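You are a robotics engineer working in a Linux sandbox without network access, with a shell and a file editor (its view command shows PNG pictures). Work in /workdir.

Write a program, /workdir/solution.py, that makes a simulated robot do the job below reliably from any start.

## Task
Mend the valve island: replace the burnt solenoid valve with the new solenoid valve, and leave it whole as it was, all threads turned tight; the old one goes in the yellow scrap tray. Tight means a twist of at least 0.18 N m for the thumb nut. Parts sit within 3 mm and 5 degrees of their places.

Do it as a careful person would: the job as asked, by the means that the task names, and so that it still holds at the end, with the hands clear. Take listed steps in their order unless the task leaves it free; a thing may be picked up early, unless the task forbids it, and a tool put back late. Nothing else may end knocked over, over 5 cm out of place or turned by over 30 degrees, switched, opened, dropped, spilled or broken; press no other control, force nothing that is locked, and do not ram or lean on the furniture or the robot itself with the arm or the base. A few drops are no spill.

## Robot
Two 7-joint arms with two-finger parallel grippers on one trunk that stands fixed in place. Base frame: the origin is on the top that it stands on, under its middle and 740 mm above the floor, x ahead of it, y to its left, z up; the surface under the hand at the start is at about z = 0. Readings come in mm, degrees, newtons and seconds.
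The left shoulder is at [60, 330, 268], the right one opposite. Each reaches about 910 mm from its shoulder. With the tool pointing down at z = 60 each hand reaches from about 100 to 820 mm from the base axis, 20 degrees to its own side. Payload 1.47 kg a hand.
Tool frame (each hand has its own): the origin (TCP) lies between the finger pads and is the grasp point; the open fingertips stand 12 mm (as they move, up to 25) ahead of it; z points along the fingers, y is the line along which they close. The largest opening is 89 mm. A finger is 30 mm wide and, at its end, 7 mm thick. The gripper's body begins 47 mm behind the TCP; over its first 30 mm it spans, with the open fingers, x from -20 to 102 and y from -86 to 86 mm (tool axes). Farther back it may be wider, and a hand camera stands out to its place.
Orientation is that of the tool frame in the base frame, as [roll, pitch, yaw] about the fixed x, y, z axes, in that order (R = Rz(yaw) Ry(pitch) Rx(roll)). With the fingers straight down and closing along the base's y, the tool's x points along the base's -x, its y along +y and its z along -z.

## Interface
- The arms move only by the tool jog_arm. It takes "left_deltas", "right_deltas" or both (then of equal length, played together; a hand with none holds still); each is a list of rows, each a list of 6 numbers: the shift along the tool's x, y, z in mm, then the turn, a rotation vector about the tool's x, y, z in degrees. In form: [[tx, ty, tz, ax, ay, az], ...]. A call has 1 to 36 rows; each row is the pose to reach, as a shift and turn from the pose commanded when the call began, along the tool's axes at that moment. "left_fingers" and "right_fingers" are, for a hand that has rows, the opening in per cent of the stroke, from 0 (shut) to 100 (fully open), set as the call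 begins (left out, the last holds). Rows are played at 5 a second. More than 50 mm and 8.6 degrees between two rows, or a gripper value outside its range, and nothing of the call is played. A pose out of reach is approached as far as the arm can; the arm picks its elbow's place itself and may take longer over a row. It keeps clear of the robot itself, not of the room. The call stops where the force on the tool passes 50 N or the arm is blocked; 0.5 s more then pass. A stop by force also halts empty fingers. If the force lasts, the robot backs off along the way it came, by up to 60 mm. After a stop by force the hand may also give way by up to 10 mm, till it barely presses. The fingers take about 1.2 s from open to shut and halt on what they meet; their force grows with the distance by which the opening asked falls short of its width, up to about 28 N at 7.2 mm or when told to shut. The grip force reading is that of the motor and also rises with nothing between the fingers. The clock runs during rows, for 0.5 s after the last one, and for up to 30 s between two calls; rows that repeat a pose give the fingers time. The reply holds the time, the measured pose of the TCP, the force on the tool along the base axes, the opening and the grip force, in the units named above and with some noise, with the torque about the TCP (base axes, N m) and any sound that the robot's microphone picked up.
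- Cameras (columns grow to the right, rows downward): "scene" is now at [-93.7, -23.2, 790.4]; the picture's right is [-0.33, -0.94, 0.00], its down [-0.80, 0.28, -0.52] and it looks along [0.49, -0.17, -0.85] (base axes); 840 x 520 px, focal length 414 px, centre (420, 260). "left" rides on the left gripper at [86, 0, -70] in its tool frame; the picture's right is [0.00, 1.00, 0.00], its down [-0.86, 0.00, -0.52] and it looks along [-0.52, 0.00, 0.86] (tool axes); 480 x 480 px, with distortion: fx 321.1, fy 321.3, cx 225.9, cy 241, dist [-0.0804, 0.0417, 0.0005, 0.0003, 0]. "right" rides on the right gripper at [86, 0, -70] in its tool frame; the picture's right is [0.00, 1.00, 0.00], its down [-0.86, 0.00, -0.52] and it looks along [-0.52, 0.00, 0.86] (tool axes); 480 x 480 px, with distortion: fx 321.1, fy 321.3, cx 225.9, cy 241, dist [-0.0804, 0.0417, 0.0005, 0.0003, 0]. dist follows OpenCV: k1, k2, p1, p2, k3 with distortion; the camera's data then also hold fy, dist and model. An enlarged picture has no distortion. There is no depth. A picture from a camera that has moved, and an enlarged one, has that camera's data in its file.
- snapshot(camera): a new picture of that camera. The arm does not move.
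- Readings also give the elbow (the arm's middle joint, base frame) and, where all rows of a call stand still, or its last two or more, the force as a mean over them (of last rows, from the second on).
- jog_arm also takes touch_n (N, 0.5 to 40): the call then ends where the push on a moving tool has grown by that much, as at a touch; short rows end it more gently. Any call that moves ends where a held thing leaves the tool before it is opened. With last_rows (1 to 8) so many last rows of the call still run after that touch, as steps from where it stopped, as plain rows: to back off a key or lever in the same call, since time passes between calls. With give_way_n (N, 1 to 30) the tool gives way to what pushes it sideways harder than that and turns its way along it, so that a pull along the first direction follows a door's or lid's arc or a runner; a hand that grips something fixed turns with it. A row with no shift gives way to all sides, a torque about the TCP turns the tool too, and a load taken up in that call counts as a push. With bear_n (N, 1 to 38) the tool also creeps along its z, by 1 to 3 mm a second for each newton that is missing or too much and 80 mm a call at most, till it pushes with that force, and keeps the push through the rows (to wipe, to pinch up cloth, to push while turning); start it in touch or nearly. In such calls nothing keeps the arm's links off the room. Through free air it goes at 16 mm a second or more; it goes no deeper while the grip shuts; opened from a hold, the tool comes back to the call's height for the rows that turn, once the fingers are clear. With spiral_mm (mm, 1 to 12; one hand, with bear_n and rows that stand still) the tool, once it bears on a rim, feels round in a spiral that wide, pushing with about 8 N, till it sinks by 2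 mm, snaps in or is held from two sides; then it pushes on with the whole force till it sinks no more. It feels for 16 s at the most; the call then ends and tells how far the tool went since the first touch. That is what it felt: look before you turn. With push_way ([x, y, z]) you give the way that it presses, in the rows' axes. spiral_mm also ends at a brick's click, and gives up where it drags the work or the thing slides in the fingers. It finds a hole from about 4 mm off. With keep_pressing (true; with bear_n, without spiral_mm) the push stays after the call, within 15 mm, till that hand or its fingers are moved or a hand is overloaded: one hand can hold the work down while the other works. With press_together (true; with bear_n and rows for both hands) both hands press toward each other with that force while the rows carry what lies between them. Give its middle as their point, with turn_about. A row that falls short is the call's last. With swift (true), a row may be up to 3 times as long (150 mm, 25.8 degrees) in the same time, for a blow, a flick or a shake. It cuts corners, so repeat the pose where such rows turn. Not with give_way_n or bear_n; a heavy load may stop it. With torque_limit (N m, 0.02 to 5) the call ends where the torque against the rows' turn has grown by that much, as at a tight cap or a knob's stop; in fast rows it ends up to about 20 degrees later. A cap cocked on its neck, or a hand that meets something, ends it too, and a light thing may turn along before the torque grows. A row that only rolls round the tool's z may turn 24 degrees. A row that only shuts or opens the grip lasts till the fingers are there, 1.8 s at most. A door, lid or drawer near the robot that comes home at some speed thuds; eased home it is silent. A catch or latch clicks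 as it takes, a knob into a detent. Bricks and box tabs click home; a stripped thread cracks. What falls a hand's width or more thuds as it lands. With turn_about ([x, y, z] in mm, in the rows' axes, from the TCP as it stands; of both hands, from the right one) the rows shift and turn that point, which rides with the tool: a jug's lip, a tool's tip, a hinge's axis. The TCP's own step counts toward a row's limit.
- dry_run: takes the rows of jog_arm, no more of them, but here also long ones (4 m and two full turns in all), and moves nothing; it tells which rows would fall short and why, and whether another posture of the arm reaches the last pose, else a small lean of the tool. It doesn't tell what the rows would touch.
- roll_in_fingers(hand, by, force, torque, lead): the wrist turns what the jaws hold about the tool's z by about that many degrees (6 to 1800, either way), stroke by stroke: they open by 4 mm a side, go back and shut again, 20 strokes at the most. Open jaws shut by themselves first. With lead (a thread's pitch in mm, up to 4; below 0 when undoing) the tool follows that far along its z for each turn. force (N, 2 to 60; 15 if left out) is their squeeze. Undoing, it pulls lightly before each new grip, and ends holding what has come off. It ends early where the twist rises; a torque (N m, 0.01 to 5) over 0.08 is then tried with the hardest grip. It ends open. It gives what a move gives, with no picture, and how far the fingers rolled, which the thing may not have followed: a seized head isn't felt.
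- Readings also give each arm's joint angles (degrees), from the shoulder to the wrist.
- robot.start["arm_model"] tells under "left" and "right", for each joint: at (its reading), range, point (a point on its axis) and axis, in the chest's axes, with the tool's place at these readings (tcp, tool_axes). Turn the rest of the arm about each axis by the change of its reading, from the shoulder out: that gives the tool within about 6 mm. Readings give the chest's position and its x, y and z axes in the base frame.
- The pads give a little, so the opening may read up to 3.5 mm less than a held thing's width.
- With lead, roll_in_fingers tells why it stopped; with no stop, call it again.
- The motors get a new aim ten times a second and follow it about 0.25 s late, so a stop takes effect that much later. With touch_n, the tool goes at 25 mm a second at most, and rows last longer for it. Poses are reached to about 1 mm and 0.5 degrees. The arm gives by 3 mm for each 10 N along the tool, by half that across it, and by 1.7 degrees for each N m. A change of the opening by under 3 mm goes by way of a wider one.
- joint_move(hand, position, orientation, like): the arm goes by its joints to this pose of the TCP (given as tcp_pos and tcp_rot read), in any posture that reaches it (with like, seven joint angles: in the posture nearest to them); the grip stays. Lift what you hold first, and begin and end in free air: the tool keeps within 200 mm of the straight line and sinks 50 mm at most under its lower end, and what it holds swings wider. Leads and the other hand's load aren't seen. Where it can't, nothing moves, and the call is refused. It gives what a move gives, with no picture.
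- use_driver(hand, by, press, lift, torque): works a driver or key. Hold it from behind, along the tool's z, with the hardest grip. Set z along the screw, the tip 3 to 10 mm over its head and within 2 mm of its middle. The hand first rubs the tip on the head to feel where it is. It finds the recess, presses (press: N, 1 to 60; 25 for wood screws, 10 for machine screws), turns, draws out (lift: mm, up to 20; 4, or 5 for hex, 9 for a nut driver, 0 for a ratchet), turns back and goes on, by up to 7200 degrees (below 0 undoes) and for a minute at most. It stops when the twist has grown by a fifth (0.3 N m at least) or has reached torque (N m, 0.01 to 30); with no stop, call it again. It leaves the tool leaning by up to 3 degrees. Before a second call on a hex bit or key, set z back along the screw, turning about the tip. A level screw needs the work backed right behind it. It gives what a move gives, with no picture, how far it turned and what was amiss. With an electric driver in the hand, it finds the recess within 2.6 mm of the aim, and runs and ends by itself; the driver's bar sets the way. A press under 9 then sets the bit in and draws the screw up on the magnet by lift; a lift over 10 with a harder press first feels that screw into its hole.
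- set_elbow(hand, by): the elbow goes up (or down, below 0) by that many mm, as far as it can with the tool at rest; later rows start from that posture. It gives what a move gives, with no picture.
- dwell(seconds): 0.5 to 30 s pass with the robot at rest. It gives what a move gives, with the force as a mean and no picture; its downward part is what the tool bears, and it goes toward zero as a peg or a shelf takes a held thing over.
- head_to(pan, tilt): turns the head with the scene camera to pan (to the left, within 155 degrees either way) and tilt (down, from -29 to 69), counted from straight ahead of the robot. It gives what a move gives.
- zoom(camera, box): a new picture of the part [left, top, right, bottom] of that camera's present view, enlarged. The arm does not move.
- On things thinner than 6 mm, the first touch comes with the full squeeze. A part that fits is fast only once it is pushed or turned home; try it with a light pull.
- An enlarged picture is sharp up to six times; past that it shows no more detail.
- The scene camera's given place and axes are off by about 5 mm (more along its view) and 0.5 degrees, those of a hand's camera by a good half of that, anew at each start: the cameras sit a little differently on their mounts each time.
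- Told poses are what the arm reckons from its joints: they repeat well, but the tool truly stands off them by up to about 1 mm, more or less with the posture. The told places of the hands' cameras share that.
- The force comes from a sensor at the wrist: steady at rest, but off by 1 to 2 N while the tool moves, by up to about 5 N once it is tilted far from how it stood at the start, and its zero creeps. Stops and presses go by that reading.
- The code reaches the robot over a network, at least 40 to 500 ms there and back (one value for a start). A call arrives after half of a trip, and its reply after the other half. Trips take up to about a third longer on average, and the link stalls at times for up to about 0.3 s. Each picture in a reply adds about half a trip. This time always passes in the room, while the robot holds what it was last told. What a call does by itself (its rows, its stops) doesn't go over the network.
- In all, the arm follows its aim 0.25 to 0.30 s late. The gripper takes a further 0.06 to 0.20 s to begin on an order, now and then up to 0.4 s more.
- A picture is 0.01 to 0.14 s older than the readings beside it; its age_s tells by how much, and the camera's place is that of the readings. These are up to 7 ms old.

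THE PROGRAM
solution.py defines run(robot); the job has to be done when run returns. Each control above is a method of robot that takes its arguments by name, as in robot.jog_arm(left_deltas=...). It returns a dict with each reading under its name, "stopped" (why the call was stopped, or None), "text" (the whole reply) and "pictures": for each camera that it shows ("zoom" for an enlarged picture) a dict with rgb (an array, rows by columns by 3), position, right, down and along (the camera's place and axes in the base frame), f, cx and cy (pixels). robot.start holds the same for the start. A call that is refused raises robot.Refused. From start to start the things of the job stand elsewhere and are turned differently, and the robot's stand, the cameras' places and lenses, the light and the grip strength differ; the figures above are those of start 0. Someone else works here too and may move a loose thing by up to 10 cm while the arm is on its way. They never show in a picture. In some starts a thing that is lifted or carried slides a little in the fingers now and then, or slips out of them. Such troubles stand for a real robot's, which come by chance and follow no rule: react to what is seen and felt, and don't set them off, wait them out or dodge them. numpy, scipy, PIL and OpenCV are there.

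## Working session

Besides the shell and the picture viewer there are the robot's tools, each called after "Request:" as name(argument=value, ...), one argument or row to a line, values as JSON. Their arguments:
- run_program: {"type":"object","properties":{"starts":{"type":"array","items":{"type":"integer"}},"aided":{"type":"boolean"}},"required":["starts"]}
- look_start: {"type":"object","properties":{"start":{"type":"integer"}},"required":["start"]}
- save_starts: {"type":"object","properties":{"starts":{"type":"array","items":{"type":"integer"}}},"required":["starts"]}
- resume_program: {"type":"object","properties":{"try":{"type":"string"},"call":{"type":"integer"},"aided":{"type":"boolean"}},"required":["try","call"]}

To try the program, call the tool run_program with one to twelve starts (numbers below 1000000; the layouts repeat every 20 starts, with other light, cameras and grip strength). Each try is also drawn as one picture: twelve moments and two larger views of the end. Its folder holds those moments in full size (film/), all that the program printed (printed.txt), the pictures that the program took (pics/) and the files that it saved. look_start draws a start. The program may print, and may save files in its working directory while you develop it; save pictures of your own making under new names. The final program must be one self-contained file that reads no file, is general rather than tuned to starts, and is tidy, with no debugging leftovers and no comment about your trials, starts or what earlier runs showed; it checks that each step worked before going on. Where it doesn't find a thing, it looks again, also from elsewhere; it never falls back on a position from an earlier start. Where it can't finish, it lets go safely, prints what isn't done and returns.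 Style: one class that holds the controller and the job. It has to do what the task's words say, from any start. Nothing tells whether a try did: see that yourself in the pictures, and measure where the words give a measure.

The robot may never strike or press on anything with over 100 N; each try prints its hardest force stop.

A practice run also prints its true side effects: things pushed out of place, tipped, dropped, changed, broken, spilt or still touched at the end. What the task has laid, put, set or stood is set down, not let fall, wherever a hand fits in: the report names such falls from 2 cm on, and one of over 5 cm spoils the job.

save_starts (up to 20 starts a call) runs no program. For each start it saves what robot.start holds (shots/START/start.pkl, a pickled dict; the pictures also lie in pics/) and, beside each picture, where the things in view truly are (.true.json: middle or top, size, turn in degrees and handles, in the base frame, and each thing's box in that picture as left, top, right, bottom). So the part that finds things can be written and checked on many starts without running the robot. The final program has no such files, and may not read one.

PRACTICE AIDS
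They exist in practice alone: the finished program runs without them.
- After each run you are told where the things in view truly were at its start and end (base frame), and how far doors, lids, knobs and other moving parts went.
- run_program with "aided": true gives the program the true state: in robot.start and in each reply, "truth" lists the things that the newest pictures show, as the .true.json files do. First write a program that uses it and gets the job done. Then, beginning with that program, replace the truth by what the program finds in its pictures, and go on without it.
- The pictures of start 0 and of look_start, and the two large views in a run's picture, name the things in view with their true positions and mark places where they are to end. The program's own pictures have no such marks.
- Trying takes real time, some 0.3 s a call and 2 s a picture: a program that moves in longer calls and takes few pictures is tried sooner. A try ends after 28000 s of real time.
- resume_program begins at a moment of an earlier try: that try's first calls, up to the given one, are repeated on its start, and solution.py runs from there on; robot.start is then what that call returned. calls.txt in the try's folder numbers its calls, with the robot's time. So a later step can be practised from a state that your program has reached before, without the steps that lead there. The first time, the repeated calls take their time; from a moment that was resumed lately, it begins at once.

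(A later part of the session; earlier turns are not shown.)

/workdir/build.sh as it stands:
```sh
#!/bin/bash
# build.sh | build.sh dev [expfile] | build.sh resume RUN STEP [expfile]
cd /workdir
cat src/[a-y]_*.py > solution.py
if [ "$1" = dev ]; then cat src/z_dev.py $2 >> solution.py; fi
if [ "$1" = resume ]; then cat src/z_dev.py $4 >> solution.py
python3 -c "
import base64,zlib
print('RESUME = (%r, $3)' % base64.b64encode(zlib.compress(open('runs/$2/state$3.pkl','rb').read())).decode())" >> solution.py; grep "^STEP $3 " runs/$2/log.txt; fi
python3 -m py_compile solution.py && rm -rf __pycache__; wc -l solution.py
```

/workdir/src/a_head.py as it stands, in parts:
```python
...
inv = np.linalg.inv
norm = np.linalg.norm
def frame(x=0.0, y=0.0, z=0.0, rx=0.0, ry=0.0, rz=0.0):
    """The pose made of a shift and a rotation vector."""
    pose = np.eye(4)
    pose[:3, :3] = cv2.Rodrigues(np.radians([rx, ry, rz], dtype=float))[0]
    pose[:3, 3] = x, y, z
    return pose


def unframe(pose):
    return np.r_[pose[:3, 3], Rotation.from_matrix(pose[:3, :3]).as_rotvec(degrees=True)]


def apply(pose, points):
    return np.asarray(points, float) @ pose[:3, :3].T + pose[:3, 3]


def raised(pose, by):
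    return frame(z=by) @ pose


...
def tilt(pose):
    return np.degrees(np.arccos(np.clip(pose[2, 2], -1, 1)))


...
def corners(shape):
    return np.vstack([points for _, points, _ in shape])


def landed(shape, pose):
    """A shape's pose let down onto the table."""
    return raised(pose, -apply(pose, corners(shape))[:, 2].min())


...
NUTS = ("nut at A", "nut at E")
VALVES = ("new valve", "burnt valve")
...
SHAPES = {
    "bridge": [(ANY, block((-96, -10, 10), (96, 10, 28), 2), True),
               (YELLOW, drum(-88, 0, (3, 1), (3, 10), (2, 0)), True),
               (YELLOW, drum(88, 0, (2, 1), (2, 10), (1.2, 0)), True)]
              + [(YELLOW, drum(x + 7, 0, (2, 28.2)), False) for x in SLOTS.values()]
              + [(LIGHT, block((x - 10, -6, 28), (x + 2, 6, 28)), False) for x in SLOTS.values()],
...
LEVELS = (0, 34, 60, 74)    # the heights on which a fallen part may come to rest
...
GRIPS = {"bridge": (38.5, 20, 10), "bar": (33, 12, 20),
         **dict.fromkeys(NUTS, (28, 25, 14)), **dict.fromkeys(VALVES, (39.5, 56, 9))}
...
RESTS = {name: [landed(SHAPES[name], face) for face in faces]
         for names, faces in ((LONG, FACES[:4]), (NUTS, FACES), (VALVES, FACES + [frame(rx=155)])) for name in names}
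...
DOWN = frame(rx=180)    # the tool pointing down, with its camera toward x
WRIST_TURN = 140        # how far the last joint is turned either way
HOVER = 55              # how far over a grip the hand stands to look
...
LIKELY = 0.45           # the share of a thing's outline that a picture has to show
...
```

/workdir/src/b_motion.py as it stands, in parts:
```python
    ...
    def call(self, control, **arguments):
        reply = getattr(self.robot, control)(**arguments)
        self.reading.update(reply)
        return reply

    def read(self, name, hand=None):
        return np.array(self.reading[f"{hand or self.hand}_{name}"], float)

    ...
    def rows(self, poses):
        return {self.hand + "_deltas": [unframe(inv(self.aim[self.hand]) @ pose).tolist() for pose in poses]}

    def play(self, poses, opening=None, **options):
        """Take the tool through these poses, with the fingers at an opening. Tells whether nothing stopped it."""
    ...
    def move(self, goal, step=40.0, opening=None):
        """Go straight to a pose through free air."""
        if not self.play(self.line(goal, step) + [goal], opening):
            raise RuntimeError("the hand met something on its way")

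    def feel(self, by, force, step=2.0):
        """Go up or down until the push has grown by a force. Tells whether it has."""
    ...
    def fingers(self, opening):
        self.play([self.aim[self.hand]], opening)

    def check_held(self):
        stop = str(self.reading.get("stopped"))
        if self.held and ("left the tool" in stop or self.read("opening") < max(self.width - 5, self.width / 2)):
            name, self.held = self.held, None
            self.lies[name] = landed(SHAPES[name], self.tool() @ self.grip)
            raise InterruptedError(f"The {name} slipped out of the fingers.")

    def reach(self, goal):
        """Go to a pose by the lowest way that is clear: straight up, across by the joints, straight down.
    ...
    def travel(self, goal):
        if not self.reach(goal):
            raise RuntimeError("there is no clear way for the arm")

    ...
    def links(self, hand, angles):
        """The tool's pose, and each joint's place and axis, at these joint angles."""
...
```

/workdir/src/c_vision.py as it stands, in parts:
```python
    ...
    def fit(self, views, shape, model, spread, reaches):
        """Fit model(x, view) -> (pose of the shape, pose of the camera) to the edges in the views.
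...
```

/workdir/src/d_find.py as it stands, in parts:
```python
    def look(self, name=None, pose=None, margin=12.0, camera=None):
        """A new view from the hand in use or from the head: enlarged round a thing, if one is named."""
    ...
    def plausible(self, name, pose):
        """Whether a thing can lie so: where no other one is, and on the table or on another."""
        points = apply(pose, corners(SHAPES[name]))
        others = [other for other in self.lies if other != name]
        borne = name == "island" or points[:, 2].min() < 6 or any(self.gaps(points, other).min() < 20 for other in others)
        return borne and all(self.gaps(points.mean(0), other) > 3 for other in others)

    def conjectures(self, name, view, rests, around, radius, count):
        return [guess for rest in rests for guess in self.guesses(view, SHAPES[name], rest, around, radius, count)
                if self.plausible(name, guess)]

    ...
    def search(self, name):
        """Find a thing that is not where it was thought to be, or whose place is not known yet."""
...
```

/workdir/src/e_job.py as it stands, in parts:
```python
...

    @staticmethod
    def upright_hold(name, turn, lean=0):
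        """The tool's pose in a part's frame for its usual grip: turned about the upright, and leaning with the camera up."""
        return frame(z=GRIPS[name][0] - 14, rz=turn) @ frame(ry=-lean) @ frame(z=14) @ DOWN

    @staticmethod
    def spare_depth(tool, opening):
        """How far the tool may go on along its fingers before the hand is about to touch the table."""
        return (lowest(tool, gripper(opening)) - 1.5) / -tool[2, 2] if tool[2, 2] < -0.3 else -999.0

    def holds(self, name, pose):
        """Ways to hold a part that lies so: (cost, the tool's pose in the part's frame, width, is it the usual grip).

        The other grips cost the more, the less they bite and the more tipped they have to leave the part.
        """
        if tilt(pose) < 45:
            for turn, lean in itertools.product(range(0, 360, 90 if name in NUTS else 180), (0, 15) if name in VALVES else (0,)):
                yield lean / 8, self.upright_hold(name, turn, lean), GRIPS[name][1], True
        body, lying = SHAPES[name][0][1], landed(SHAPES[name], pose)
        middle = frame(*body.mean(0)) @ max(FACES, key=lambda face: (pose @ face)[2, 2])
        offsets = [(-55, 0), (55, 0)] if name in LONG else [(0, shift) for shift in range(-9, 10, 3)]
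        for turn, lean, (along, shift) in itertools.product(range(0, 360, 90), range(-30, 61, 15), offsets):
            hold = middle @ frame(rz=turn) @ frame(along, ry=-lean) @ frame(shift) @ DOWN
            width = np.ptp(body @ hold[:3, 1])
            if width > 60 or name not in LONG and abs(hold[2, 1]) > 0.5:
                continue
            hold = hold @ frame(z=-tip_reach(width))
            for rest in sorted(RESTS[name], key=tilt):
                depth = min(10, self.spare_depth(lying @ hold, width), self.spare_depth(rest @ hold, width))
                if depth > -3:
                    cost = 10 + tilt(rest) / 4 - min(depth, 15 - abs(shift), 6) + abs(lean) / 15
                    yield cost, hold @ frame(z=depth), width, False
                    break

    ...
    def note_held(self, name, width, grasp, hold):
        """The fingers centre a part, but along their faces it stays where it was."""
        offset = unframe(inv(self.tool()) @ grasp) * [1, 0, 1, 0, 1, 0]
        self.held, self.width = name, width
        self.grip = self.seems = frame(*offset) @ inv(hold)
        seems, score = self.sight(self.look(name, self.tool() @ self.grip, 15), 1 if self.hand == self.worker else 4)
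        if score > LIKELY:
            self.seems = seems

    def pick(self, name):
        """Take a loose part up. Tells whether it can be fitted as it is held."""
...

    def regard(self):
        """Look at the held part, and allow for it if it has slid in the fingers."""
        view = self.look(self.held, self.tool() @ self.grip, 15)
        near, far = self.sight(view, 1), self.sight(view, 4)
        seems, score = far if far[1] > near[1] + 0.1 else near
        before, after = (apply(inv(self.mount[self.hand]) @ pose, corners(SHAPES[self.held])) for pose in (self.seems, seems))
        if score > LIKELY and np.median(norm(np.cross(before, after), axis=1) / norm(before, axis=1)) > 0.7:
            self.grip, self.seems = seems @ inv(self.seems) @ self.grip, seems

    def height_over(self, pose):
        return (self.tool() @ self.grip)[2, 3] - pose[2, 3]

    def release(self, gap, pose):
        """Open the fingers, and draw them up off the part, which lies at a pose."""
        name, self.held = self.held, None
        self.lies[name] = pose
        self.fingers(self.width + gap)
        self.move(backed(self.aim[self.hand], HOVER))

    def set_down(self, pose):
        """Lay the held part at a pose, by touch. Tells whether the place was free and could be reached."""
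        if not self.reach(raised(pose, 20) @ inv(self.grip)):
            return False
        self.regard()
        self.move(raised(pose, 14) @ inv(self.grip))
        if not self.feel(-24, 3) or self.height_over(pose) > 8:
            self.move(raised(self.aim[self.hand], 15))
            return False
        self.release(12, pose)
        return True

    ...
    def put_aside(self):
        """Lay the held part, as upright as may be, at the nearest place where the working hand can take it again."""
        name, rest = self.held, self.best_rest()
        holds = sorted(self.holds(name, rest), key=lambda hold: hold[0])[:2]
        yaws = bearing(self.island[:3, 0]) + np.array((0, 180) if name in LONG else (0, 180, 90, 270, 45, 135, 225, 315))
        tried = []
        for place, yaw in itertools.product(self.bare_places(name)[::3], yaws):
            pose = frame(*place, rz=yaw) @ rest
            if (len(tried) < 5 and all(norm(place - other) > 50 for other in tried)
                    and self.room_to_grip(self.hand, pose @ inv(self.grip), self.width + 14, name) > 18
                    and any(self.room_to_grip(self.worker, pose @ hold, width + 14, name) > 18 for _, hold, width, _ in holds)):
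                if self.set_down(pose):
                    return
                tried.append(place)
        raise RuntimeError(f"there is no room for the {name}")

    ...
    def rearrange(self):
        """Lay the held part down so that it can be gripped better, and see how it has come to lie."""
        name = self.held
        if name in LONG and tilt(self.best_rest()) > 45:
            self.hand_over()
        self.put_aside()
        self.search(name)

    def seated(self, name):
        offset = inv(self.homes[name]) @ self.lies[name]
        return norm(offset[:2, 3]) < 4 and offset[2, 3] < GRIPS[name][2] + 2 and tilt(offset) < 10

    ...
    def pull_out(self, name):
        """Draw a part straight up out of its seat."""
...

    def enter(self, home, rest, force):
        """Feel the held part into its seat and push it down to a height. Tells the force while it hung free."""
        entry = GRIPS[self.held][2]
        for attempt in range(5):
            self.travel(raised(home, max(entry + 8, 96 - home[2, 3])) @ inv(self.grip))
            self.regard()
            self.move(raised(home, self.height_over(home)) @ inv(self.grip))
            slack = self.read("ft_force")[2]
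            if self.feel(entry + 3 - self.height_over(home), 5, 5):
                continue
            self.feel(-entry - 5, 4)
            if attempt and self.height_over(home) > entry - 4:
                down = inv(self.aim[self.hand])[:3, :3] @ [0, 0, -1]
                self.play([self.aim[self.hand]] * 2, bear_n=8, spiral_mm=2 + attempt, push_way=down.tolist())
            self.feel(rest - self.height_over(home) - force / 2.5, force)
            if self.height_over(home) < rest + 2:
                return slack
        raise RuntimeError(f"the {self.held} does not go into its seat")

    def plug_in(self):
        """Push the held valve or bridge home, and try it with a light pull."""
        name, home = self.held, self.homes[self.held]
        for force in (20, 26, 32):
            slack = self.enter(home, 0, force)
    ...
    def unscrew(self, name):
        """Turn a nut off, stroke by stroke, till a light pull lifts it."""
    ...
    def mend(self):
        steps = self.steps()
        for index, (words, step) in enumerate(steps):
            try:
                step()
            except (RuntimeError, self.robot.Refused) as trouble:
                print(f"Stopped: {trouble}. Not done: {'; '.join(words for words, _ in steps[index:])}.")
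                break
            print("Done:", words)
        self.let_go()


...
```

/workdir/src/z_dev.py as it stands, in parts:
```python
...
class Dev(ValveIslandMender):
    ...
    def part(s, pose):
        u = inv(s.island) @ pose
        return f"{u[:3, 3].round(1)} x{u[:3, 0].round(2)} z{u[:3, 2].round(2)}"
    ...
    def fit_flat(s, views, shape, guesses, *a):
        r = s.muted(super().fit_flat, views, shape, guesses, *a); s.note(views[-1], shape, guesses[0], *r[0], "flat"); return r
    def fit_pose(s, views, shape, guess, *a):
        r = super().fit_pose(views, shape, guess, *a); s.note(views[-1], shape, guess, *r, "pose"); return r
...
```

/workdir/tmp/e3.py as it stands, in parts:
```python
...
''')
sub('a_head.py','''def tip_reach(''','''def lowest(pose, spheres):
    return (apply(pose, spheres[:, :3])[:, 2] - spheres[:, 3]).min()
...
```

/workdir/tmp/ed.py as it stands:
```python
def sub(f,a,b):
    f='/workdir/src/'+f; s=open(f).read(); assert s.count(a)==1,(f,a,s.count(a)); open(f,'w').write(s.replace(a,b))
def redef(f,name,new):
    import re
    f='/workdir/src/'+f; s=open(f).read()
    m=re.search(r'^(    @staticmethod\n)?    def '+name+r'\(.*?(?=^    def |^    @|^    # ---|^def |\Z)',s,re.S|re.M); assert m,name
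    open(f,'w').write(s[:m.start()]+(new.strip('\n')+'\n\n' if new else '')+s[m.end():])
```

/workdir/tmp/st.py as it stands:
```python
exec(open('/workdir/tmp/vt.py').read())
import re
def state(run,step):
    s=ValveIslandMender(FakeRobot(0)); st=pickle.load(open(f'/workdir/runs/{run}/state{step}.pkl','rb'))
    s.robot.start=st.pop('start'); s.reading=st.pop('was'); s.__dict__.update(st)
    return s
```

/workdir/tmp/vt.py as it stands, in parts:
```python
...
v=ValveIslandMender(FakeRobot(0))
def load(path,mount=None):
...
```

```bash
cd /workdir && cat > tmp/e1.py <<'E'
exec(open('/workdir/tmp/ed.py').read())
redef('d_find.py','identify','''
    def identify(self, name, views, rests, guess, finest):
        """The pose of a thing near a guess that the views bear out best, and how well."""
        shape, points = SHAPES[name], corners(SHAPES[name])
        reaches = (25, 20, 12, 6, 4) if name == "tray" else (10, 5, 2.5, finest)
        guesses = [pose for view in views[:2]
                   for pose in self.conjectures(name, view, rests, guess[:3, 3], 60, 2 if rests[1:] else 4)]
        fits = self.fit_flat(views, shape, [guess] + guesses, reaches)
        if rests[1:]:
            for flat, _ in fits[:5]:
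                askew, score = self.fit_pose(views, shape, flat, flat @ frame(*points.mean(0)), (8,) * 6, (10,) + reaches)
                laid = frame(*(askew - flat)[:2, 3]) @ landed(shape, flat)
                if np.abs(apply(askew, points) - apply(laid, points))[:, 2].max() > 4:
                    fits.append((askew, score - 0.07))
                else:
                    fits += self.fit_flat(views, shape, [laid], reaches)
        return max(fits, key=lambda fit: fit[1] * self.plausible(name, fit[0]))
''')
E
echo
```

```text
(no output)
```

```bash
cd /workdir && cat > tmp/e1.py <<'E'
exec(open('/workdir/tmp/ed.py').read())
redef('d_find.py','identify','''
    @staticmethod
    def propped(name, pose):
        """By how much a part's corners stand off the nearest way of lying flat on the table."""
        return min(np.abs(apply(pose - rest, corners(SHAPES[name]))[:, 2]).max() for rest in RESTS[name])

    def identify(self, name, views, rests, guess, finest):
        """The pose of a thing near a guess that the views bear out best, and how well. Lying flat is the likelier."""
        shape = SHAPES[name]
        reaches = (25, 20, 12, 6, 4) if name == "tray" else (10, 5, 2.5, finest)
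        guesses = [pose for view in views[:2]
                   for pose in self.conjectures(name, view, rests, guess[:3, 3], 60, 2 if rests[1:] else 4)]
        fits = self.fit_flat(views, shape, [guess] + guesses, reaches)
        if rests[1:]:
            askew = [self.fit_pose(views, shape, pose, pose @ frame(*corners(shape).mean(0)), (8,) * 6, (10,) + reaches)
                     for pose, _ in fits[:5]]
            fits = ([(pose, score - (0.07 if self.propped(name, pose) > 4 else 0.25)) for pose, score in askew]
                    + [(pose, score) for pose, score in fits if self.propped(name, pose) < 0.1])
        return max(fits, key=lambda fit: fit[1] * self.plausible(name, fit[0]))
''')
sub('e_job.py','''            for turn, lean in itertools.product(range(0, 360, 90 if name in NUTS else 180), (0, 15) if name in VALVES else (0,)):
                yield lean / 8, self.upright_hold(name, turn, lean), GRIPS[name][1], True
''','''            leans = (0, 8, -8, 15) if name in VALVES else (0,)
            for turn, lean in itertools.product(range(0, 360, 90 if name in NUTS else 180), leans):
                yield abs(lean) / 8, self.upright_hold(name, turn, lean), GRIPS[name][1], True
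''')
redef('e_job.py','sight','''
    def sight(self, view, scale, start):
        """The held part's pose in the tool's frame as a view shows it, and how well, if it is so many mm off a start."""
        tool = self.tool()
        reaches = [reach for reach in (12, 8, 4, 2.5, 1.5, 0.8) if reach <= 3 * scale]
        pose, score = self.fit_pose([view], SHAPES[self.held], tool @ start, tool @ PADS,
                                    np.array([0.5, 0.5, 1, 0, 0.8, 0]) * scale, reaches)
        shift = unframe(inv(tool @ PADS) @ pose @ inv(start) @ PADS) * [1, 0, 1, 0, 1, 0]
        return PADS @ frame(*shift) @ inv(PADS) @ start, score
''')
redef('e_job.py','regard','''
    def regard(self):
        """Look at the held part, and allow for it if it has slid in the fingers."""
        view = self.look(self.held, self.tool() @ self.grip, 15)
        sights = [self.sight(view, scale, self.seems) for scale in (1, 4)]
        if max(score for _, score in sights) < LIKELY + 0.1:
            view = self.look(self.held, self.tool() @ frame(z=20) @ self.grip, 40)
            sights += [self.sight(view, 4, PADS @ frame(z=z, ry=ry) @ inv(PADS) @ self.seems)
                       for z in range(0, 41, 10) for ry in range(-45, 46, 15)]
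        seems, score = max(sights, key=lambda sight: sight[1] + 0.1 * (sight is sights[0]))
        before, after = (apply(inv(self.mount[self.hand]) @ pose, corners(SHAPES[self.held])) for pose in (self.seems, seems))
        if score > LIKELY and np.median(norm(np.cross(before, after), axis=1) / norm(before, axis=1)) > 0.7:
            slide = seems @ inv(self.seems)
            self.grip, self.seems = slide @ self.grip, seems
            if norm(unframe(inv(PADS) @ slide @ PADS)) > 10:
                raise InterruptedError(f"The {self.held} has slid far in the fingers.")
''')
sub('e_job.py','''        seems, score = self.sight(self.look(name, self.tool() @ self.grip, 15), 1 if self.hand == self.worker else 4)
''','''        view = self.look(name, self.tool() @ self.grip, 15)
        seems, score = self.sight(view, 1 if self.hand == self.worker else 4, self.grip)
''')
sub('a_head.py','''WRIST_TURN = 140 ''','''PADS = frame(z=18)      # the middle of a grip in the tool's frame
WRIST_TURN = 140 ''')
redef('e_job.py','set_down','''
    def set_down(self, pose, leeway=8.0):
        """Lay the held part at a pose, by touch. Tells whether it could be reached, and was free within a leeway."""
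        if not self.reach(raised(pose, 40) @ inv(self.grip)):
            return False
        self.regard()
        self.move(raised(pose, 40) @ inv(self.grip))
        if not (self.feel(-26, 5, 5) or self.feel(-24, 3)) or self.height_over(pose) > leeway:
            self.move(raised(self.aim[self.hand], 15))
            return False
        self.release(12, pose)
        return True
''')
sub('e_job.py','if self.set_down(pose):\n                    return\n                tried','if self.set_down(pose, 8 + 8 * len(tried)):\n                    return\n                tried')
redef('e_job.py','carry','''
    def recover(self, name):
        """After a mishap: lay the part aside if it is still held and comes free, else let it be; then see how it lies."""
        if self.held and not self.feel(30, 15, 5):
            self.put_aside()
        else:
            if self.held:
                self.held, self.lies[name] = None, self.tool() @ self.grip
            self.fingers(min(89, max(self.width, self.read("opening")) + 7))
            self.feel(30, 15, 5)
        self.fingers(89)
        self.search(name)

    def carry(self, name, deliver):
        """Take a part and deliver it; if it gets away, find it and take it anew."""
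        astray = False
        for _ in range(16):
            try:
                if astray:
                    self.recover(name)
                    astray = False
                if self.seated(name):
                    self.unscrew(name) if name in NUTS else self.pull_out(name)
                elif deliver == self.put_aside and np.allclose(self.lies[name][2], (0, 0, 1, 0), atol=0.01):
                    return
                elif not self.pick(name):
                    self.rearrange()
                    continue
                return deliver()
            except InterruptedError as trouble:
                print(trouble)
                astray = True
        raise RuntimeError(f"the {name} cannot be carried")
''')
redef('e_job.py','enter','''
    def enter(self, home, rest, force):
        """Feel the held part into its seat and push it down to a height. Tells the force while it hung free."""
        entry = GRIPS[self.held][2]
        over = max(entry + 8, 96 - home[2, 3])
        self.travel(raised(home, over) @ inv(self.grip))
        for attempt in range(5):
            self.regard()
            self.move(raised(home, over) @ inv(self.grip))
            slack = self.read("ft_force")[2]
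            if not self.feel(entry + 3 - over, 5, 5):
                self.feel(-entry - 5, 4)
            if attempt and abs(self.height_over(home) - entry) < 4:
                down = inv(self.aim[self.hand])[:3, :3] @ [0, 0, -1]
                self.play([self.aim[self.hand]] * 2, bear_n=8, spiral_mm=2 + attempt, push_way=down.tolist())
            if self.height_over(home) < entry + 2:
                self.feel(rest - self.height_over(home) - force / 2.5, force)
            if self.height_over(home) < rest + 3.5:
                return slack
            if self.feel(over - self.height_over(home), 20, 5):
                break
        raise InterruptedError(f"The {self.held} does not go into its seat.")
''')
s=open('/workdir/src/b_motion.py').read().replace('raise RuntimeError("the hand met something on its way")','raise InterruptedError("The hand met something on its way.")')
open('/workdir/src/b_motion.py','w').write(s)
sub('e_job.py','raise RuntimeError("the hand met something on its way")','raise InterruptedError("The hand met something on its way.")')
sub('e_job.py','''            except (RuntimeError, self.robot.Refused) as trouble:
                print(f"Stopped: {trouble}. Not done''','''            except (RuntimeError, InterruptedError, self.robot.Refused) as trouble:
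                print(f"Stopped: {str(trouble).rstrip('.')}. Not done''')
E
python3 tmp/e1.py; cat > tmp/t21.py <<'E'
exec(open('/workdir/tmp/st.py').read())
# identify on start 12
ws=[load(f'/workdir/runs/025_start12/v{n}.pkl') for n in (197,199,201)]
p=ws[0][1]; v.lies=p['lies']; v.island=p['island']; name=NUTS[0]
rests=[raised(r,l) for l in LEVELS for r in RESTS[name]]
t=time.time(); pose,score=v.identify(name,[w for w,_ in ws],rests,v.island@frame(-184.6,24.8,0),1.0); print(unframe(inv(v.island)@pose),score,time.time()-t)
print([apply(inv(v.island),t['centre']) for t in p['truth'] if t['name']=='thumb nut'])
# wide regard on start 33
w,p=load('/workdir/runs/025_start33/v157.pkl'); v.held='new valve'; g=p['grip']
t=time.time(); r=[v.sight(w,4,PADS@frame(z=z,ry=ry)@inv(PADS)@g) for z in range(0,41,10) for ry in range(-45,46,15)]
print(time.time()-t)
for se,sc in sorted(r,key=lambda r:-r[1])[:8]: print(round(sc,2),unframe(inv(PADS)@se@inv(g)@PADS), tilt(w['tool']@se), apply(w['tool']@se,[0,0,24.5]))
print([(t['centre'],t['tilt']) for t in p['truth'] if t['name']=='new solenoid valve'])
E
python3 tmp/t21.py
```

```text
[-185.74   24.42    0.      0.      0.     40.62] 0.7845528455284553 2.6466972827911377
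[array([-185.42,   24.05,    8.  ]), array([189.38,  -9.54,   8.  ])]
1.776149034500122
0.72 [-2.85  0.   24.49 -0.   27.18  0.  ] 27.97867922636234 [111.25 -98.7   25.38]
0.71 [-3.03  0.   24.72 -0.   26.98  0.  ] 27.783451526134822 [111.12 -98.83  25.18]
0.71 [-3.19  0.   24.91 -0.   26.81  0.  ] 27.606295307685965 [111.02 -98.93  25.01]
0.69 [-3.59  0.   25.41 -0.   26.42  0.  ] 27.219448137668497 [110.75 -99.2   24.56]
0.68 [-0.16  0.   22.45  0.   32.79  0.  ] 33.58729702329112 [113.03 -96.93  26.64]
0.67 [-0.3   0.   22.69 -0.   32.78  0.  ] 33.58156297463077 [112.93 -97.03  26.41]
0.66 [-0.61  0.   23.04  0.   32.29  0.  ] 33.093407444397066 [112.72 -97.24  26.12]
0.66 [-0.47  0.   22.85  0.   32.39  0.  ] 33.18648622564983 [112.82 -97.14  26.3 ]
[([113.0, -99.0, 28.0], 29)]
```

```bash
cd /workdir && cat > tmp/x_drop.py <<'E'


DevBase = Dev
class Dev(DevBase):
    """practice only: lets parts go at random moments to exercise the recovery"""
    SALT, CHANCE, ONLY = 1, 0.45, None
    plan = None
    def carry(s, name, deliver):
        if not hasattr(s, "rng"):
            s.rng = np.random.default_rng([s.SALT, int(abs(s.mount["scene"][0, 3]) * 100)])
        want = s.rng.random() < s.CHANCE and (s.ONLY is None or s.step in s.ONLY)
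        s.plan = s.rng.choice([0.25, 0.5, 0.75, 1.0]) if want else None
        return super().carry(name, deliver)
    def swing(s, goal, angles):
        if s.held and s.plan:
            share, s.plan = s.plan, None
            a = s.read("joint angles") * (1 - share) + angles * share
            super().swing(goal if share == 1 else s.links(s.hand, a)[0], a)
            s.log.write(f"     DROP {s.held} at {s.part(s.tool() @ s.grip)}\n"); print("drop", s.step, s.held)
            s.call("jog_arm", **s.rows([s.aim[s.hand]] * 2), **{s.hand + "_fingers": float(min(100, (s.width + 5) / 0.9))})
            s.call("jog_arm", **s.rows([s.aim[s.hand]]), **{s.hand + "_fingers": 0})
            s.check_held()
        return super().swing(goal, angles)
E
./build.sh dev tmp/x_drop.py
```

```text
1482 solution.py
```

Request:
run_program(
  starts=[0,1,2,3,12,33],
  aided=true,
)

```text
start 0: the program ran to its end; ended at 333 s after 160 calls; force stops 0; side effects: vi burnt was dropped, not set down; picture: runs/026_start0/film.png
truly, at the start (base frame, mm): clamp bar middle [310.0, -143.0, 69.0], turned -45.0 degrees; solenoid valve middle [273.0, -89.0, 50.0], turned -45.0 degrees; solenoid valve middle [296.0, -112.0, 50.0], turned -45.0 degrees; solenoid valve middle [318.0, -134.0, 50.0], turned -45.0 degrees; new solenoid valve middle [271.0, 51.0, 25.0], turned -10.0 degrees; solenoid valve middle [363.0, -180.0, 50.0], turned -45.0 degrees; thumb nut middle [231.0, -64.0, 72.0], turned -45.0 degrees; thumb nut middle [389.0, -222.0, 72.0], turned -45.0 degrees; contact bridge middle [330.0, -122.0, 78.0], turned -45.0 degrees; burnt solenoid valve middle [341.0, -157.0, 50.0], turned -45.0 degrees; yellow scrap tray top [537.0, -340.0, 4.0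], turned -45.0 degrees; leaflet middle [485.0, 79.0, 133.0], turned -44.0 degrees; scrap tray middle [537.0, -340.0, 15.0], turned -45.0 degrees; valve holder middle [134.0, 64.0, 8.0], turned -45.0 degrees
truly, at the end (base frame, mm): clamp bar middle [329.0, -334.0, 11.0], turned -45.0 degrees; solenoid valve middle [273.0, -89.0, 50.0], turned -45.0 degrees; solenoid valve middle [296.0, -112.0, 50.0], turned -45.0 degrees; solenoid valve middle [318.0, -134.0, 50.0], turned -45.0 degrees; new solenoid valve middle [271.0, 51.0, 25.0], turned -10.0 degrees; solenoid valve middle [363.0, -180.0, 50.0], turned -45.0 degrees; thumb nut middle [161.0, -91.0, 8.0], turned -43.0 degrees; thumb nut middle [438.0, -278.0, 8.0], turned -156.0 degrees; contact bridge middle [266.0, -213.0, 14.0], turned -45.0 degrees; burnt solenoid valve middle [435.0, -312.0, 18.0], turned -89.0 degrees; yellow scrap tray top [547.0, -351.0, 4.0], turned -44.0 degrees; scrap tray middle [547.0, -351.0, 15.0], turned -44.0 degrees; leaflet middle [485.0, 79.0, 133.0], turned -44.0 degrees
drop 6 burnt valve
The burnt valve slipped out of the fingers.
Stopped: no hand can get at the burnt valve. Not done: put the burnt valve in the tray; plug the new valve in; lay the clamp bar on; tighten the nut at A; tighten the nut at E; plug the contact bridge on.

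start 1: the program ran to its end; ended at 525 s after 261 calls; force stops 0; side effects: none; picture: runs/026_start1/film.png
truly, at the start (base frame, mm): clamp bar middle [345.0, -178.0, 69.0], turned -45.0 degrees; solenoid valve middle [308.0, -125.0, 50.0], turned -45.0 degrees; solenoid valve middle [331.0, -147.0, 50.0], turned -45.0 degrees; solenoid valve middle [354.0, -170.0, 50.0], turned -45.0 degrees; new solenoid valve middle [267.0, 17.0, 25.0], turned -132.0 degrees; solenoid valve middle [399.0, -215.0, 50.0], turned -45.0 degrees; thumb nut middle [266.0, -99.0, 72.0], turned -45.0 degrees; thumb nut middle [424.0, -257.0, 72.0], turned -45.0 degrees; contact bridge middle [366.0, -158.0, 78.0], turned -45.0 degrees; burnt solenoid valve middle [376.0, -192.0, 50.0], turned -45.0 degrees; yellow scrap tray top [573.0, -375.0, 4.0], turned -45.0 degrees; leaflet middle [488.0, 59.0, 133.0], turned -40.0 degrees; scrap tray middle [573.0, -375.0, 15.0], turned -45.0 degrees; valve holder middle [170.0, 28.0, 8.0], turned -45.0 degrees
truly, at the end (base frame, mm): clamp bar middle [297.0, -333.0, 11.0], turned -45.0 degrees; solenoid valve middle [308.0, -125.0, 50.0], turned -45.0 degrees; solenoid valve middle [331.0, -147.0, 50.0], turned -45.0 degrees; solenoid valve middle [353.0, -170.0, 50.0], turned -45.0 degrees; new solenoid valve middle [424.0, -55.0, 12.0], turned 45.0 degrees; solenoid valve middle [399.0, -215.0, 50.0], turned -45.0 degrees; thumb nut middle [245.0, -54.0, 10.0], turned 86.0 degrees; thumb nut middle [479.0, -304.0, 12.0], turned -73.0 degrees; contact bridge middle [289.0, -235.0, 14.0], turned -45.0 degrees; burnt solenoid valve middle [573.0, -375.0, 29.0], turned 135.0 degrees; yellow scrap tray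 top [573.0, -375.0, 4.0], turned -45.0 degrees; leaflet middle [488.0, 59.0, 133.0], turned -40.0 degrees; valve holder middle [170.0, 28.0, 8.0], turned -45.0 degrees; scrap tray middle [573.0, -375.0, 15.0], turned -45.0 degrees
drop 2 nut at A
The nut at A slipped out of the fingers.
drop 3 nut at E
The nut at E slipped out of the fingers.
drop 6 burnt valve
The burnt valve slipped out of the fingers.
drop 7 new valve
The new valve slipped out of the fingers.
Stopped: no hand can get at the new valve. Not done: plug the new valve in; lay the clamp bar on; tighten the nut at A; tighten the nut at E; plug the contact bridge on.

start 2: the program ran to its end; ended at 167 s after 90 calls; force stops 0; side effects: none; picture: runs/026_start2/film.png
truly, at the start (base frame, mm): clamp bar middle [274.0, -108.0, 69.0], turned -45.0 degrees; solenoid valve middle [238.0, -54.0, 50.0], turned -45.0 degrees; solenoid valve middle [260.0, -76.0, 50.0], turned -45.0 degrees; solenoid valve middle [283.0, -99.0, 50.0], turned -45.0 degrees; new solenoid valve middle [259.0, 80.0, 25.0], turned -108.0 degrees; solenoid valve middle [328.0, -144.0, 50.0], turned -45.0 degrees; thumb nut middle [195.0, -28.0, 72.0], turned -45.0 degrees; thumb nut middle [354.0, -187.0, 72.0], turned -45.0 degrees; contact bridge middle [295.0, -87.0, 78.0], turned -45.0 degrees; burnt solenoid valve middle [305.0, -122.0, 50.0], turned -45.0 degrees; yellow scrap tray top [502.0, -304.0, 4.0], turned -45.0 degrees; leaflet middle [490.0, 61.0, 133.0], turned -43.0 degrees; scrap tray middle [502.0, -304.0, 15.0], turned -45.0 degrees; valve holder middle [99.0, 99.0, 8.0], turned -45.0 degrees
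truly, at the end (base frame, mm): clamp bar middle [274.0, -108.0, 69.0], turned -45.0 degrees; solenoid valve middle [238.0, -54.0, 50.0], turned -45.0 degrees; solenoid valve middle [260.0, -76.0, 50.0], turned -45.0 degrees; solenoid valve middle [283.0, -99.0, 50.0], turned -45.0 degrees; new solenoid valve middle [261.0, 80.0, 25.0], turned -115.0 degrees; solenoid valve middle [328.0, -144.0, 50.0], turned -45.0 degrees; thumb nut middle [287.0, 262.0, 12.0], turned 74.0 degrees; thumb nut middle [354.0, -187.0, 72.0], turned -45.0 degrees; contact bridge middle [182.0, -128.0, 14.0], turned -45.0 degrees; burnt solenoid valve middle [305.0, -122.0, 50.0], turned -45.0 degrees; yellow scrap tray top [502.0, -304.0, 4.0], turned -45.0 degrees; leaflet middle [490.0, 61.0, 133.0], turned -43.0 degrees; valve holder middle [99.0, 99.0, 8.0], turned -45.0 degrees; scrap tray middle [502.0, -304.0, 15.0], turned -45.0 degrees
drop 2 nut at A
The nut at A slipped out of the fingers.
Stopped: no hand can get at the nut at A. Not done: take the nut at A off; take the nut at E off; take the clamp bar off; find the burnt valve; put the burnt valve in the tray; plug the new valve in; lay the clamp bar on; tighten the nut at A; tighten the nut at E; plug the contact bridge on.

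start 3: the program ran to its end; ended at 1263 s after 556 calls; force stops 0; side effects: none; picture: runs/026_start3/film.png
truly, at the start (base frame, mm): clamp bar middle [345.0, -108.0, 69.0], turned -45.0 degrees; solenoid valve middle [308.0, -54.0, 50.0], turned -45.0 degrees; solenoid valve middle [331.0, -76.0, 50.0], turned -45.0 degrees; solenoid valve middle [354.0, -99.0, 50.0], turned -45.0 degrees; new solenoid valve middle [266.0, -138.0, 25.0], turned -43.0 degrees; solenoid valve middle [399.0, -144.0, 50.0], turned -45.0 degrees; thumb nut middle [266.0, -28.0, 72.0], turned -45.0 degrees; thumb nut middle [424.0, -187.0, 72.0], turned -45.0 degrees; contact bridge middle [366.0, -87.0, 78.0], turned -45.0 degrees; burnt solenoid valve middle [376.0, -122.0, 50.0], turned -45.0 degrees; yellow scrap tray top [573.0, -304.0, 4.0], turned -45.0 degrees; leaflet middle [593.0, 10.0, 133.0], turned -43.0 degrees; scrap tray middle [573.0, -304.0, 15.0], turned -45.0 degrees; valve holder middle [170.0, 99.0, 8.0], turned -45.0 degrees
truly, at the end (base frame, mm): clamp bar middle [346.0, -107.0, 69.0], turned -45.0 degrees; solenoid valve middle [308.0, -54.0, 50.0], turned -45.0 degrees; solenoid valve middle [331.0, -76.0, 50.0], turned -45.0 degrees; solenoid valve middle [354.0, -99.0, 50.0], turned -45.0 degrees; new solenoid valve middle [376.0, -122.0, 50.0], turned -45.0 degrees; solenoid valve middle [399.0, -144.0, 50.0], turned -45.0 degrees; thumb nut middle [266.0, -28.0, 72.0], turned 11.0 degrees; thumb nut middle [424.0, -187.0, 72.0], turned -173.0 degrees; contact bridge middle [366.0, -87.0, 78.0], turned -45.0 degrees; burnt solenoid valve middle [573.0, -304.0, 29.0], turned 135.0 degrees; yellow scrap tray top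 [573.0, -304.0, 4.0], turned -45.0 degrees; leaflet middle [593.0, 10.0, 133.0], turned -43.0 degrees; valve holder middle [170.0, 99.0, 8.0], turned -45.0 degrees; scrap tray middle [573.0, -304.0, 15.0], turned -45.0 degrees
drop 1 bridge
The bridge slipped out of the fingers.
drop 4 bar
The bar slipped out of the fingers.
drop 8 bar
The bar slipped out of the fingers.
drop 9 nut at A
The nut at A slipped out of the fingers.
drop 10 nut at E
The nut at E slipped out of the fingers.

start 12: the program ran to its end; ended at 1107 s after 570 calls; force stops 0; side effects: none; picture: runs/026_start12/film.png
truly, at the start (base frame, mm): clamp bar middle [317.0, 150.0, 69.0], turned -135.0 degrees; solenoid valve middle [370.0, 187.0, 50.0], turned -135.0 degrees; solenoid valve middle [348.0, 164.0, 50.0], turned -135.0 degrees; solenoid valve middle [325.0, 142.0, 50.0], turned -135.0 degrees; new solenoid valve middle [420.0, 329.0, 25.0], turned -49.0 degrees; solenoid valve middle [280.0, 96.0, 50.0], turned -135.0 degrees; thumb nut middle [396.0, 229.0, 72.0], turned -135.0 degrees; thumb nut middle [238.0, 71.0, 72.0], turned -135.0 degrees; contact bridge middle [337.0, 130.0, 78.0], turned -135.0 degrees; burnt solenoid valve middle [303.0, 119.0, 50.0], turned -135.0 degrees; yellow scrap tray top [120.0, -78.0, 4.0], turned -135.0 degrees; leaflet middle [564.0, 69.0, 133.0], turned -123.0 degrees; valve holder middle [523.0, 325.0, 8.0], turned -135.0 degrees; scrap tray middle [120.0, -78.0, 15.0], turned -135.0 degrees
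truly, at the end (base frame, mm): clamp bar middle [317.0, 150.0, 69.0], turned -135.0 degrees; solenoid valve middle [370.0, 187.0, 50.0], turned -135.0 degrees; solenoid valve middle [348.0, 164.0, 50.0], turned -135.0 degrees; solenoid valve middle [325.0, 142.0, 50.0], turned -135.0 degrees; new solenoid valve middle [303.0, 119.0, 50.0], turned -135.0 degrees; solenoid valve middle [280.0, 96.0, 50.0], turned -135.0 degrees; thumb nut middle [396.0, 229.0, 72.0], turned -75.0 degrees; thumb nut middle [238.0, 71.0, 72.0], turned -144.0 degrees; contact bridge middle [337.0, 130.0, 78.0], turned -135.0 degrees; burnt solenoid valve middle [117.0, -81.0, 29.0], turned 43.0 degrees; yellow scrap tray top [117.0, -81.0, 4.0], turned -136.0 degrees; leaflet middle [567.0, 72.0, 133.0], turned -122.0 degrees; valve holder middle [523.0, 325.0, 8.0], turned -135.0 degrees; scrap tray middle [117.0, -81.0, 15.0], turned -136.0 degrees
drop 2 nut at A
The nut at A slipped out of the fingers.
The bar slipped out of the fingers.
drop 6 burnt valve
The burnt valve slipped out of the fingers.

start 33: the program ran to its end; ended at 729 s after 316 calls; force stops 0; side effects: none; picture: runs/026_start33/film.png
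truly, at the start (base frame, mm): clamp bar middle [345.0, -178.0, 69.0], turned -45.0 degrees; solenoid valve middle [308.0, -125.0, 50.0], turned -45.0 degrees; solenoid valve middle [331.0, -147.0, 50.0], turned -45.0 degrees; solenoid valve middle [354.0, -170.0, 50.0], turned -45.0 degrees; new solenoid valve middle [245.0, -219.0, 25.0], turned 150.0 degrees; solenoid valve middle [399.0, -215.0, 50.0], turned -45.0 degrees; thumb nut middle [266.0, -99.0, 72.0], turned -45.0 degrees; thumb nut middle [424.0, -257.0, 72.0], turned -45.0 degrees; contact bridge middle [366.0, -158.0, 78.0], turned -45.0 degrees; burnt solenoid valve middle [376.0, -192.0, 50.0], turned -45.0 degrees; yellow scrap tray top [573.0, -375.0, 4.0], turned -45.0 degrees; leaflet middle [463.0, 75.0, 133.0], turned -49.0 degrees; valve holder middle [170.0, 28.0, 8.0], turned -45.0 degrees; scrap tray middle [573.0, -375.0, 15.0], turned -45.0 degrees
truly, at the end (base frame, mm): clamp bar middle [296.0, -397.0, 11.0], turned -45.0 degrees; solenoid valve middle [308.0, -125.0, 50.0], turned -45.0 degrees; solenoid valve middle [331.0, -147.0, 50.0], turned -45.0 degrees; solenoid valve middle [354.0, -170.0, 50.0], turned -45.0 degrees; new solenoid valve middle [458.0, -93.0, 25.0], turned -56.0 degrees; solenoid valve middle [399.0, -215.0, 50.0], turned -45.0 degrees; thumb nut middle [196.0, -129.0, 8.0], turned -33.0 degrees; thumb nut middle [471.0, -292.0, 8.0], turned -88.0 degrees; contact bridge middle [367.0, -340.0, 14.0], turned -45.0 degrees; burnt solenoid valve middle [573.0, -375.0, 29.0], turned 135.0 degrees; yellow scrap tray top [573.0, -375.0, 4.0], turned -45.0 degrees; leaflet middle [467.0, 79.0, 133.0], turned -48.0 degrees; scrap tray middle [573.0, -375.0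, 15.0], turned -45.0 degrees; valve holder middle [170.0, 28.0, 8.0], turned -45.0 degrees
drop 1 bridge
The bridge slipped out of the fingers.
drop 3 nut at E
The nut at E slipped out of the fingers.
drop 7 new valve
The new valve slipped out of the fingers.
Stopped: the new valve is nowhere to be seen. Not done: plug the new valve in; lay the clamp bar on; tighten the nut at A; tighten the nut at E; plug the contact bridge on.
```

```bash
cd /workdir; for s in 0 1 2 33; do echo "=== $s"; awk '/DROP/{buf=""} {buf=buf"\n"$0} END{print buf}' runs/026_start$s/log.txt | grep -E "DROP|ident|FOUND|grasp|cpu|flat" | sed -E 's/\[ +/[/g; s/  +/ /g' | cut -c1-170 | head -22; done
```

```text
=== 0
 DROP burnt valve at [155.9 40.3 107.6] x[0.01 1. 0. ] z[-0. -0. 1.]
 ident1 burnt valve 0.56 d[35.5 38.9 21.3 39.4 -54.6 -67.2] at [190.2 -46.6 23.1] x[0.21 -0.17 0.96] z[0.71 0.71 -0.03] err[-0.9 1.8 4.4] truetilt90
 ident3 burnt valve 0.53 d[-5.9 1.6 -0.2 -0.2 3.1 2.1] at [189.9 -46.8 16.9] x[0.2 -0.23 0.95] z[0.72 0.69 0.02] err[-0.9 1.2 -0.6] truetilt90
 FOUND burnt valve [189.9 -46.8 16.9] x[0.2 -0.23 0.95] z[0.72 0.69 0.02]
 r = super().approach(name); s.log.write(f" grasp {name} {s.hand} hold{r[0][:3, 3].round(1)} z{r[0][:3, 2].round(2)} y{r[0][:3, 1].round(2)} w{r[1]:.0f} gap{r[2]:.0f} fit
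 cpu 6.6
=== 1
 DROP new valve at [-127.8 78.8 81.3] x[0.42 -0.91 0.01] z[-0.01 0. 1. ]
 ident1 new valve 0.40 d[77.1 46.3 7.6 37.5 -78.3 -56.8] at [-61.7 45.2 121.1] x[0.04 1. -0.08] z[0.19 -0.08 -0.98] err[-25.2 -99.8 85. ] truetilt86
 ident1 new valve 0.34 d[-8.6 1.5 59.2 64.1 -103.2 -38.5] at [-43.9 2.3 100.5] x[0.43 -0.12 0.89] z[0.25 0.97 0.01] err[-6. -116.9 88.6] truetilt86
 ident1 new valve 0.51 d[-39. 29.7 73.2 -48.8 -80.1 -48.8] at [-38.2 126.6 10. ] x[0. 0. -1.] z[0.39 0.92 0. ] err[3.1 6.3 -2. ] truetilt86
 ident3 new valve 0.68 d[0. 0.1 42. 0. -180. -1.5] at [-22.1 165.3 10. ] x[0. 0. 1.] z[-0.4 -0.92 0. ] err[-0.1 -0.2 -2. ] truetilt86
 FOUND new valve [-22.1 165.3 10. ] x[0. 0. 1.] z[-0.4 -0.92 0. ]
 r = super().approach(name); s.log.write(f" grasp {name} {s.hand} hold{r[0][:3, 3].round(1)} z{r[0][:3, 2].round(2)} y{r[0][:3, 1].round(2)} w{r[1]:.0f} gap{r[2]:.0f} fit
 cpu 6.1
=== 2
 DROP nut at A at [-190.5 1.6 67. ] x[-1. -0. 0.] z[0. -0.01 1. ]
 ident1 nut at A 0.27 d[-1.2 6.9 6. 19.6 -6.5 -95.4] at [-82.2 58. 39.7] x[-0.13 0.13 0.98] z[0.99 0.01 0.13] err[-187.1 57.6 -31.3] truetilt0
 ident1 nut at A 0.23 d[4.3 -51.4 6. 8.3 -9.7 -179.1] at [0.6 47.1 42.3] x[0. -0.09 1. ] z[-0. 1. 0.09] err[-111.8 54.1 -29. ] truetilt0
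 ident1 nut at A 0.39 d[9.2 -34.4 47.9 -83.7 33. -46. ] at [12.3 39.2 81.9] x[0.99 -0.07 0.13] z[0.07 1. 0.06] err[-99.6 46.3 10.3] truetilt0
 ident1 nut at A 0.29 d[-2.8 -10.3 -21.1 -125.8 -2.5 -121.1] at [21.9 62.9 70.1] x[0.06 -0.02 -1. ] z[0.25 -0.97 0.04] err[-88.5 55.2 -1.6] truetilt0
 ident1 nut at A 0.29 d[-57.2 18.2 12.3 -81.7 -70.7 -76.1] at [-30. 237.5 72.3] x[0.09 0.09 0.99] z[0.95 0.29 -0.12] err[229.9 -30.5 59.5] truetilt90
 ident1 nut at A 0.49 d[-25.9 -40.8 38.3 12.8 -105.1 136. ] at [-26.5 240.9 72.5] x[-0.2 0. 0.98] z[-0.17 0.98 -0.04] err[225. -21.9 60.3] truetilt90
 ident1 nut at A 0.26 d[-8.6 18.2 14.3 -123.3 6.5 -128.4] at [-13.5 246.1 74.7] x[-0.01 -0.08 -1. ] z[-0.84 0.54 -0.04] err[233. -20.1 62.4] truetilt90
 ident1 nut at A 0.52 d[-55.9 -60.5 -7.9 -27.4 -18.8 86.9] at [-32.3 238.3 73.1] x[-0.01 -0.1 -1. ] z[-0.02 1. -0.09] err[220.3 -24.4 60.4] truetilt90
 FOUND nut at A [-32.3 238.3 73.1] x[-0.01 -0.1 -1. ] z[-0.02 1. -0.09]
 r = super().approach(name); s.log.write(f" grasp {name} {s.hand} hold{r[0][:3, 3].round(1)} z{r[0][:3, 2].round(2)} y{r[0][:3, 1].round(2)} w{r[1]:.0f} gap{r[2]:.0f} fit
=== 33
 DROP new valve at [32.6 12.1 95.4] x[1. 0. -0.] z[0. 0. 1.]
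 ident1 new valve 0.39 d[-19.3 4.5 33.5 -10.9 88.2 -10.3] at [-2.2 -9.1 97.5] x[0.97 0.08 0.23] z[-0.08 1. -0.01] err[-23.4 -124.4 72.3] truetilt139
 ident1 new valve 0.40 d[-11.2 37.5 18.2 -7.3 93. -4.8] at [58.9 -7.9 99.5] x[-0.99 0.05 -0.13] z[0.04 1. 0.02] err[40.7 -123.2 75.1] truetilt139
 ident1 new valve 0.47 d[32.9 -50.3 10.4 -92.4 25.7 -27.6] at [62.9 -14.4 84.4] x[1. -0.01 0.05] z[0.01 1. -0.08] err[43.8 -129.7 57.5] truetilt139
 ident1 new valve 0.51 d[-6.6 -16.2 21.9 -90.3 11.6 -13. ] at [62.1 -7.9 101.3] x[-1. 0.01 -0.02] z[0.01 1. 0.01] err[43.1 -123.2 76.6] truetilt139
 ident3 new valve 0.33 d[70.7 -26.5 -10.7 -0.6 -4.3 -85.8] at [-8.3 -17.3 73.4] x[-0.05 0.07 -1. ] z[0.06 1. 0.07] err[-26.2 -132.7 50.1] truetilt139
 cpu 6.0
 ident1 new valve 0.36 d[9.9 12.3 27.4 116.9 -8.4 124.5] at [60.8 17. 74.1] x[1. -0.03 0.06] z[0.05 -0.18 -0.98] err[42.8 -127.4 24.9] truetilt139
 ident1 new valve 0.29 d[49.9 11.1 -15.2 7. -178.9 -1.8] at [-27.9 28.1 113.1] x[1. 0.02 -0.08] z[0.02 -1. 0.02] err[-46.7 -136.3 88.6] truetilt139
 ident1 new valve 0.45 d[-2.2 13.2 37. 123.4 6.4 4.6] at [-1.2 -16.5 73.2] x[1. -0.03 0.03] z[0.02 0.99 0.15] err[-20. -132.1 52. ] truetilt139
 ident1 new valve 0.43 d[10. 15.8 10.8 -32.9 -97.7 116.6] at [0.2 -16.5 70.8] x[1. 0.01 -0.04] z[0. 0.99 0.16] err[-19. -132.1 49.8] truetilt139
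 ident1 new valve 0.40 d[22.9 8.6 14.4 -39.7 -89.5 49.3] at [53.9 15.4 92.9] x[-0.99 0.01 -0.16] z[0.16 -0.03 -0.99] err[38.6 -125.2 43.7] truetilt139
 ident1 new valve 0.38 d[-1.7 15.9 32.7 14.3 133.5 -114.7] at [59.2 16.3 77.9] x[1. -0.02 0.08] z[0.08 -0.15 -0.99] err[41.9 -127.2 28.6] truetilt139
 ident1 new valve 0.37 d[51.6 -18.8 -3.6 160. 4.5 -70. ] at [63.6 -22.6 83.2] x[1. -0.01 0.01] z[0.01 0.99 -0.11] err[44.6 -138.1 55.6] truetilt139
 ident1 new valve 0.51 d[-29.3 8.3 -55.2 -11.6 -104.6 122.8] at [-11. 18.3 99.3] x[0.14 0.31 0.94] z[0.05 -0.95 0.31] err[-29. -144.9 82. ] truetilt139
 ident3 new valve 0.24 d[-44.4 33.7 21.3 177.1 10.9 9.7] at [-49.3 -16.1 69.2] x[0.02 0.21 0.98] z[-0. 0.98 -0.21] err[-68.7 -131.9 39.1] truetilt139
 cpu 7.2
 ident1 new valve 0.75 d[16.7 -41.5 18.3 -88.2 -13.5 -11.7] at [50.3 6. 46.5] x[1. 0.01 0.02] z[-0.02 -0.02 1. ] err[30.6 -134.4 46.1] truetilt139
 ident3 new valve 0.31 d[14. -18.6 -3.9 -1.5 -121.9 -130.3] at [64.6 -12.3 42.4] x[-1. -0.02 0.01] z[-0.02 1. 0.09] err[44.9 -127.7 19.6] truetilt139
 cpu 7.2
 ident1 new valve 0.54 d[-8.5 -29.7 -38.2 61.9 78.8 -60.2] at [61.9 17.5 72.3] x[1. 0.02 0.06] z[0.06 -0.21 -0.98] err[44.2 -127.5 23.3] truetilt139
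 ident3 new valve 0.34 d[-63.3 -3.8 -7. -8.9 -1. 1.3] at [-1.7 21.3 74.7] x[1. -0. 0.05] z[0.04 -0.36 -0.93] err[-19.9 -127.4 26.7] truetilt139
```

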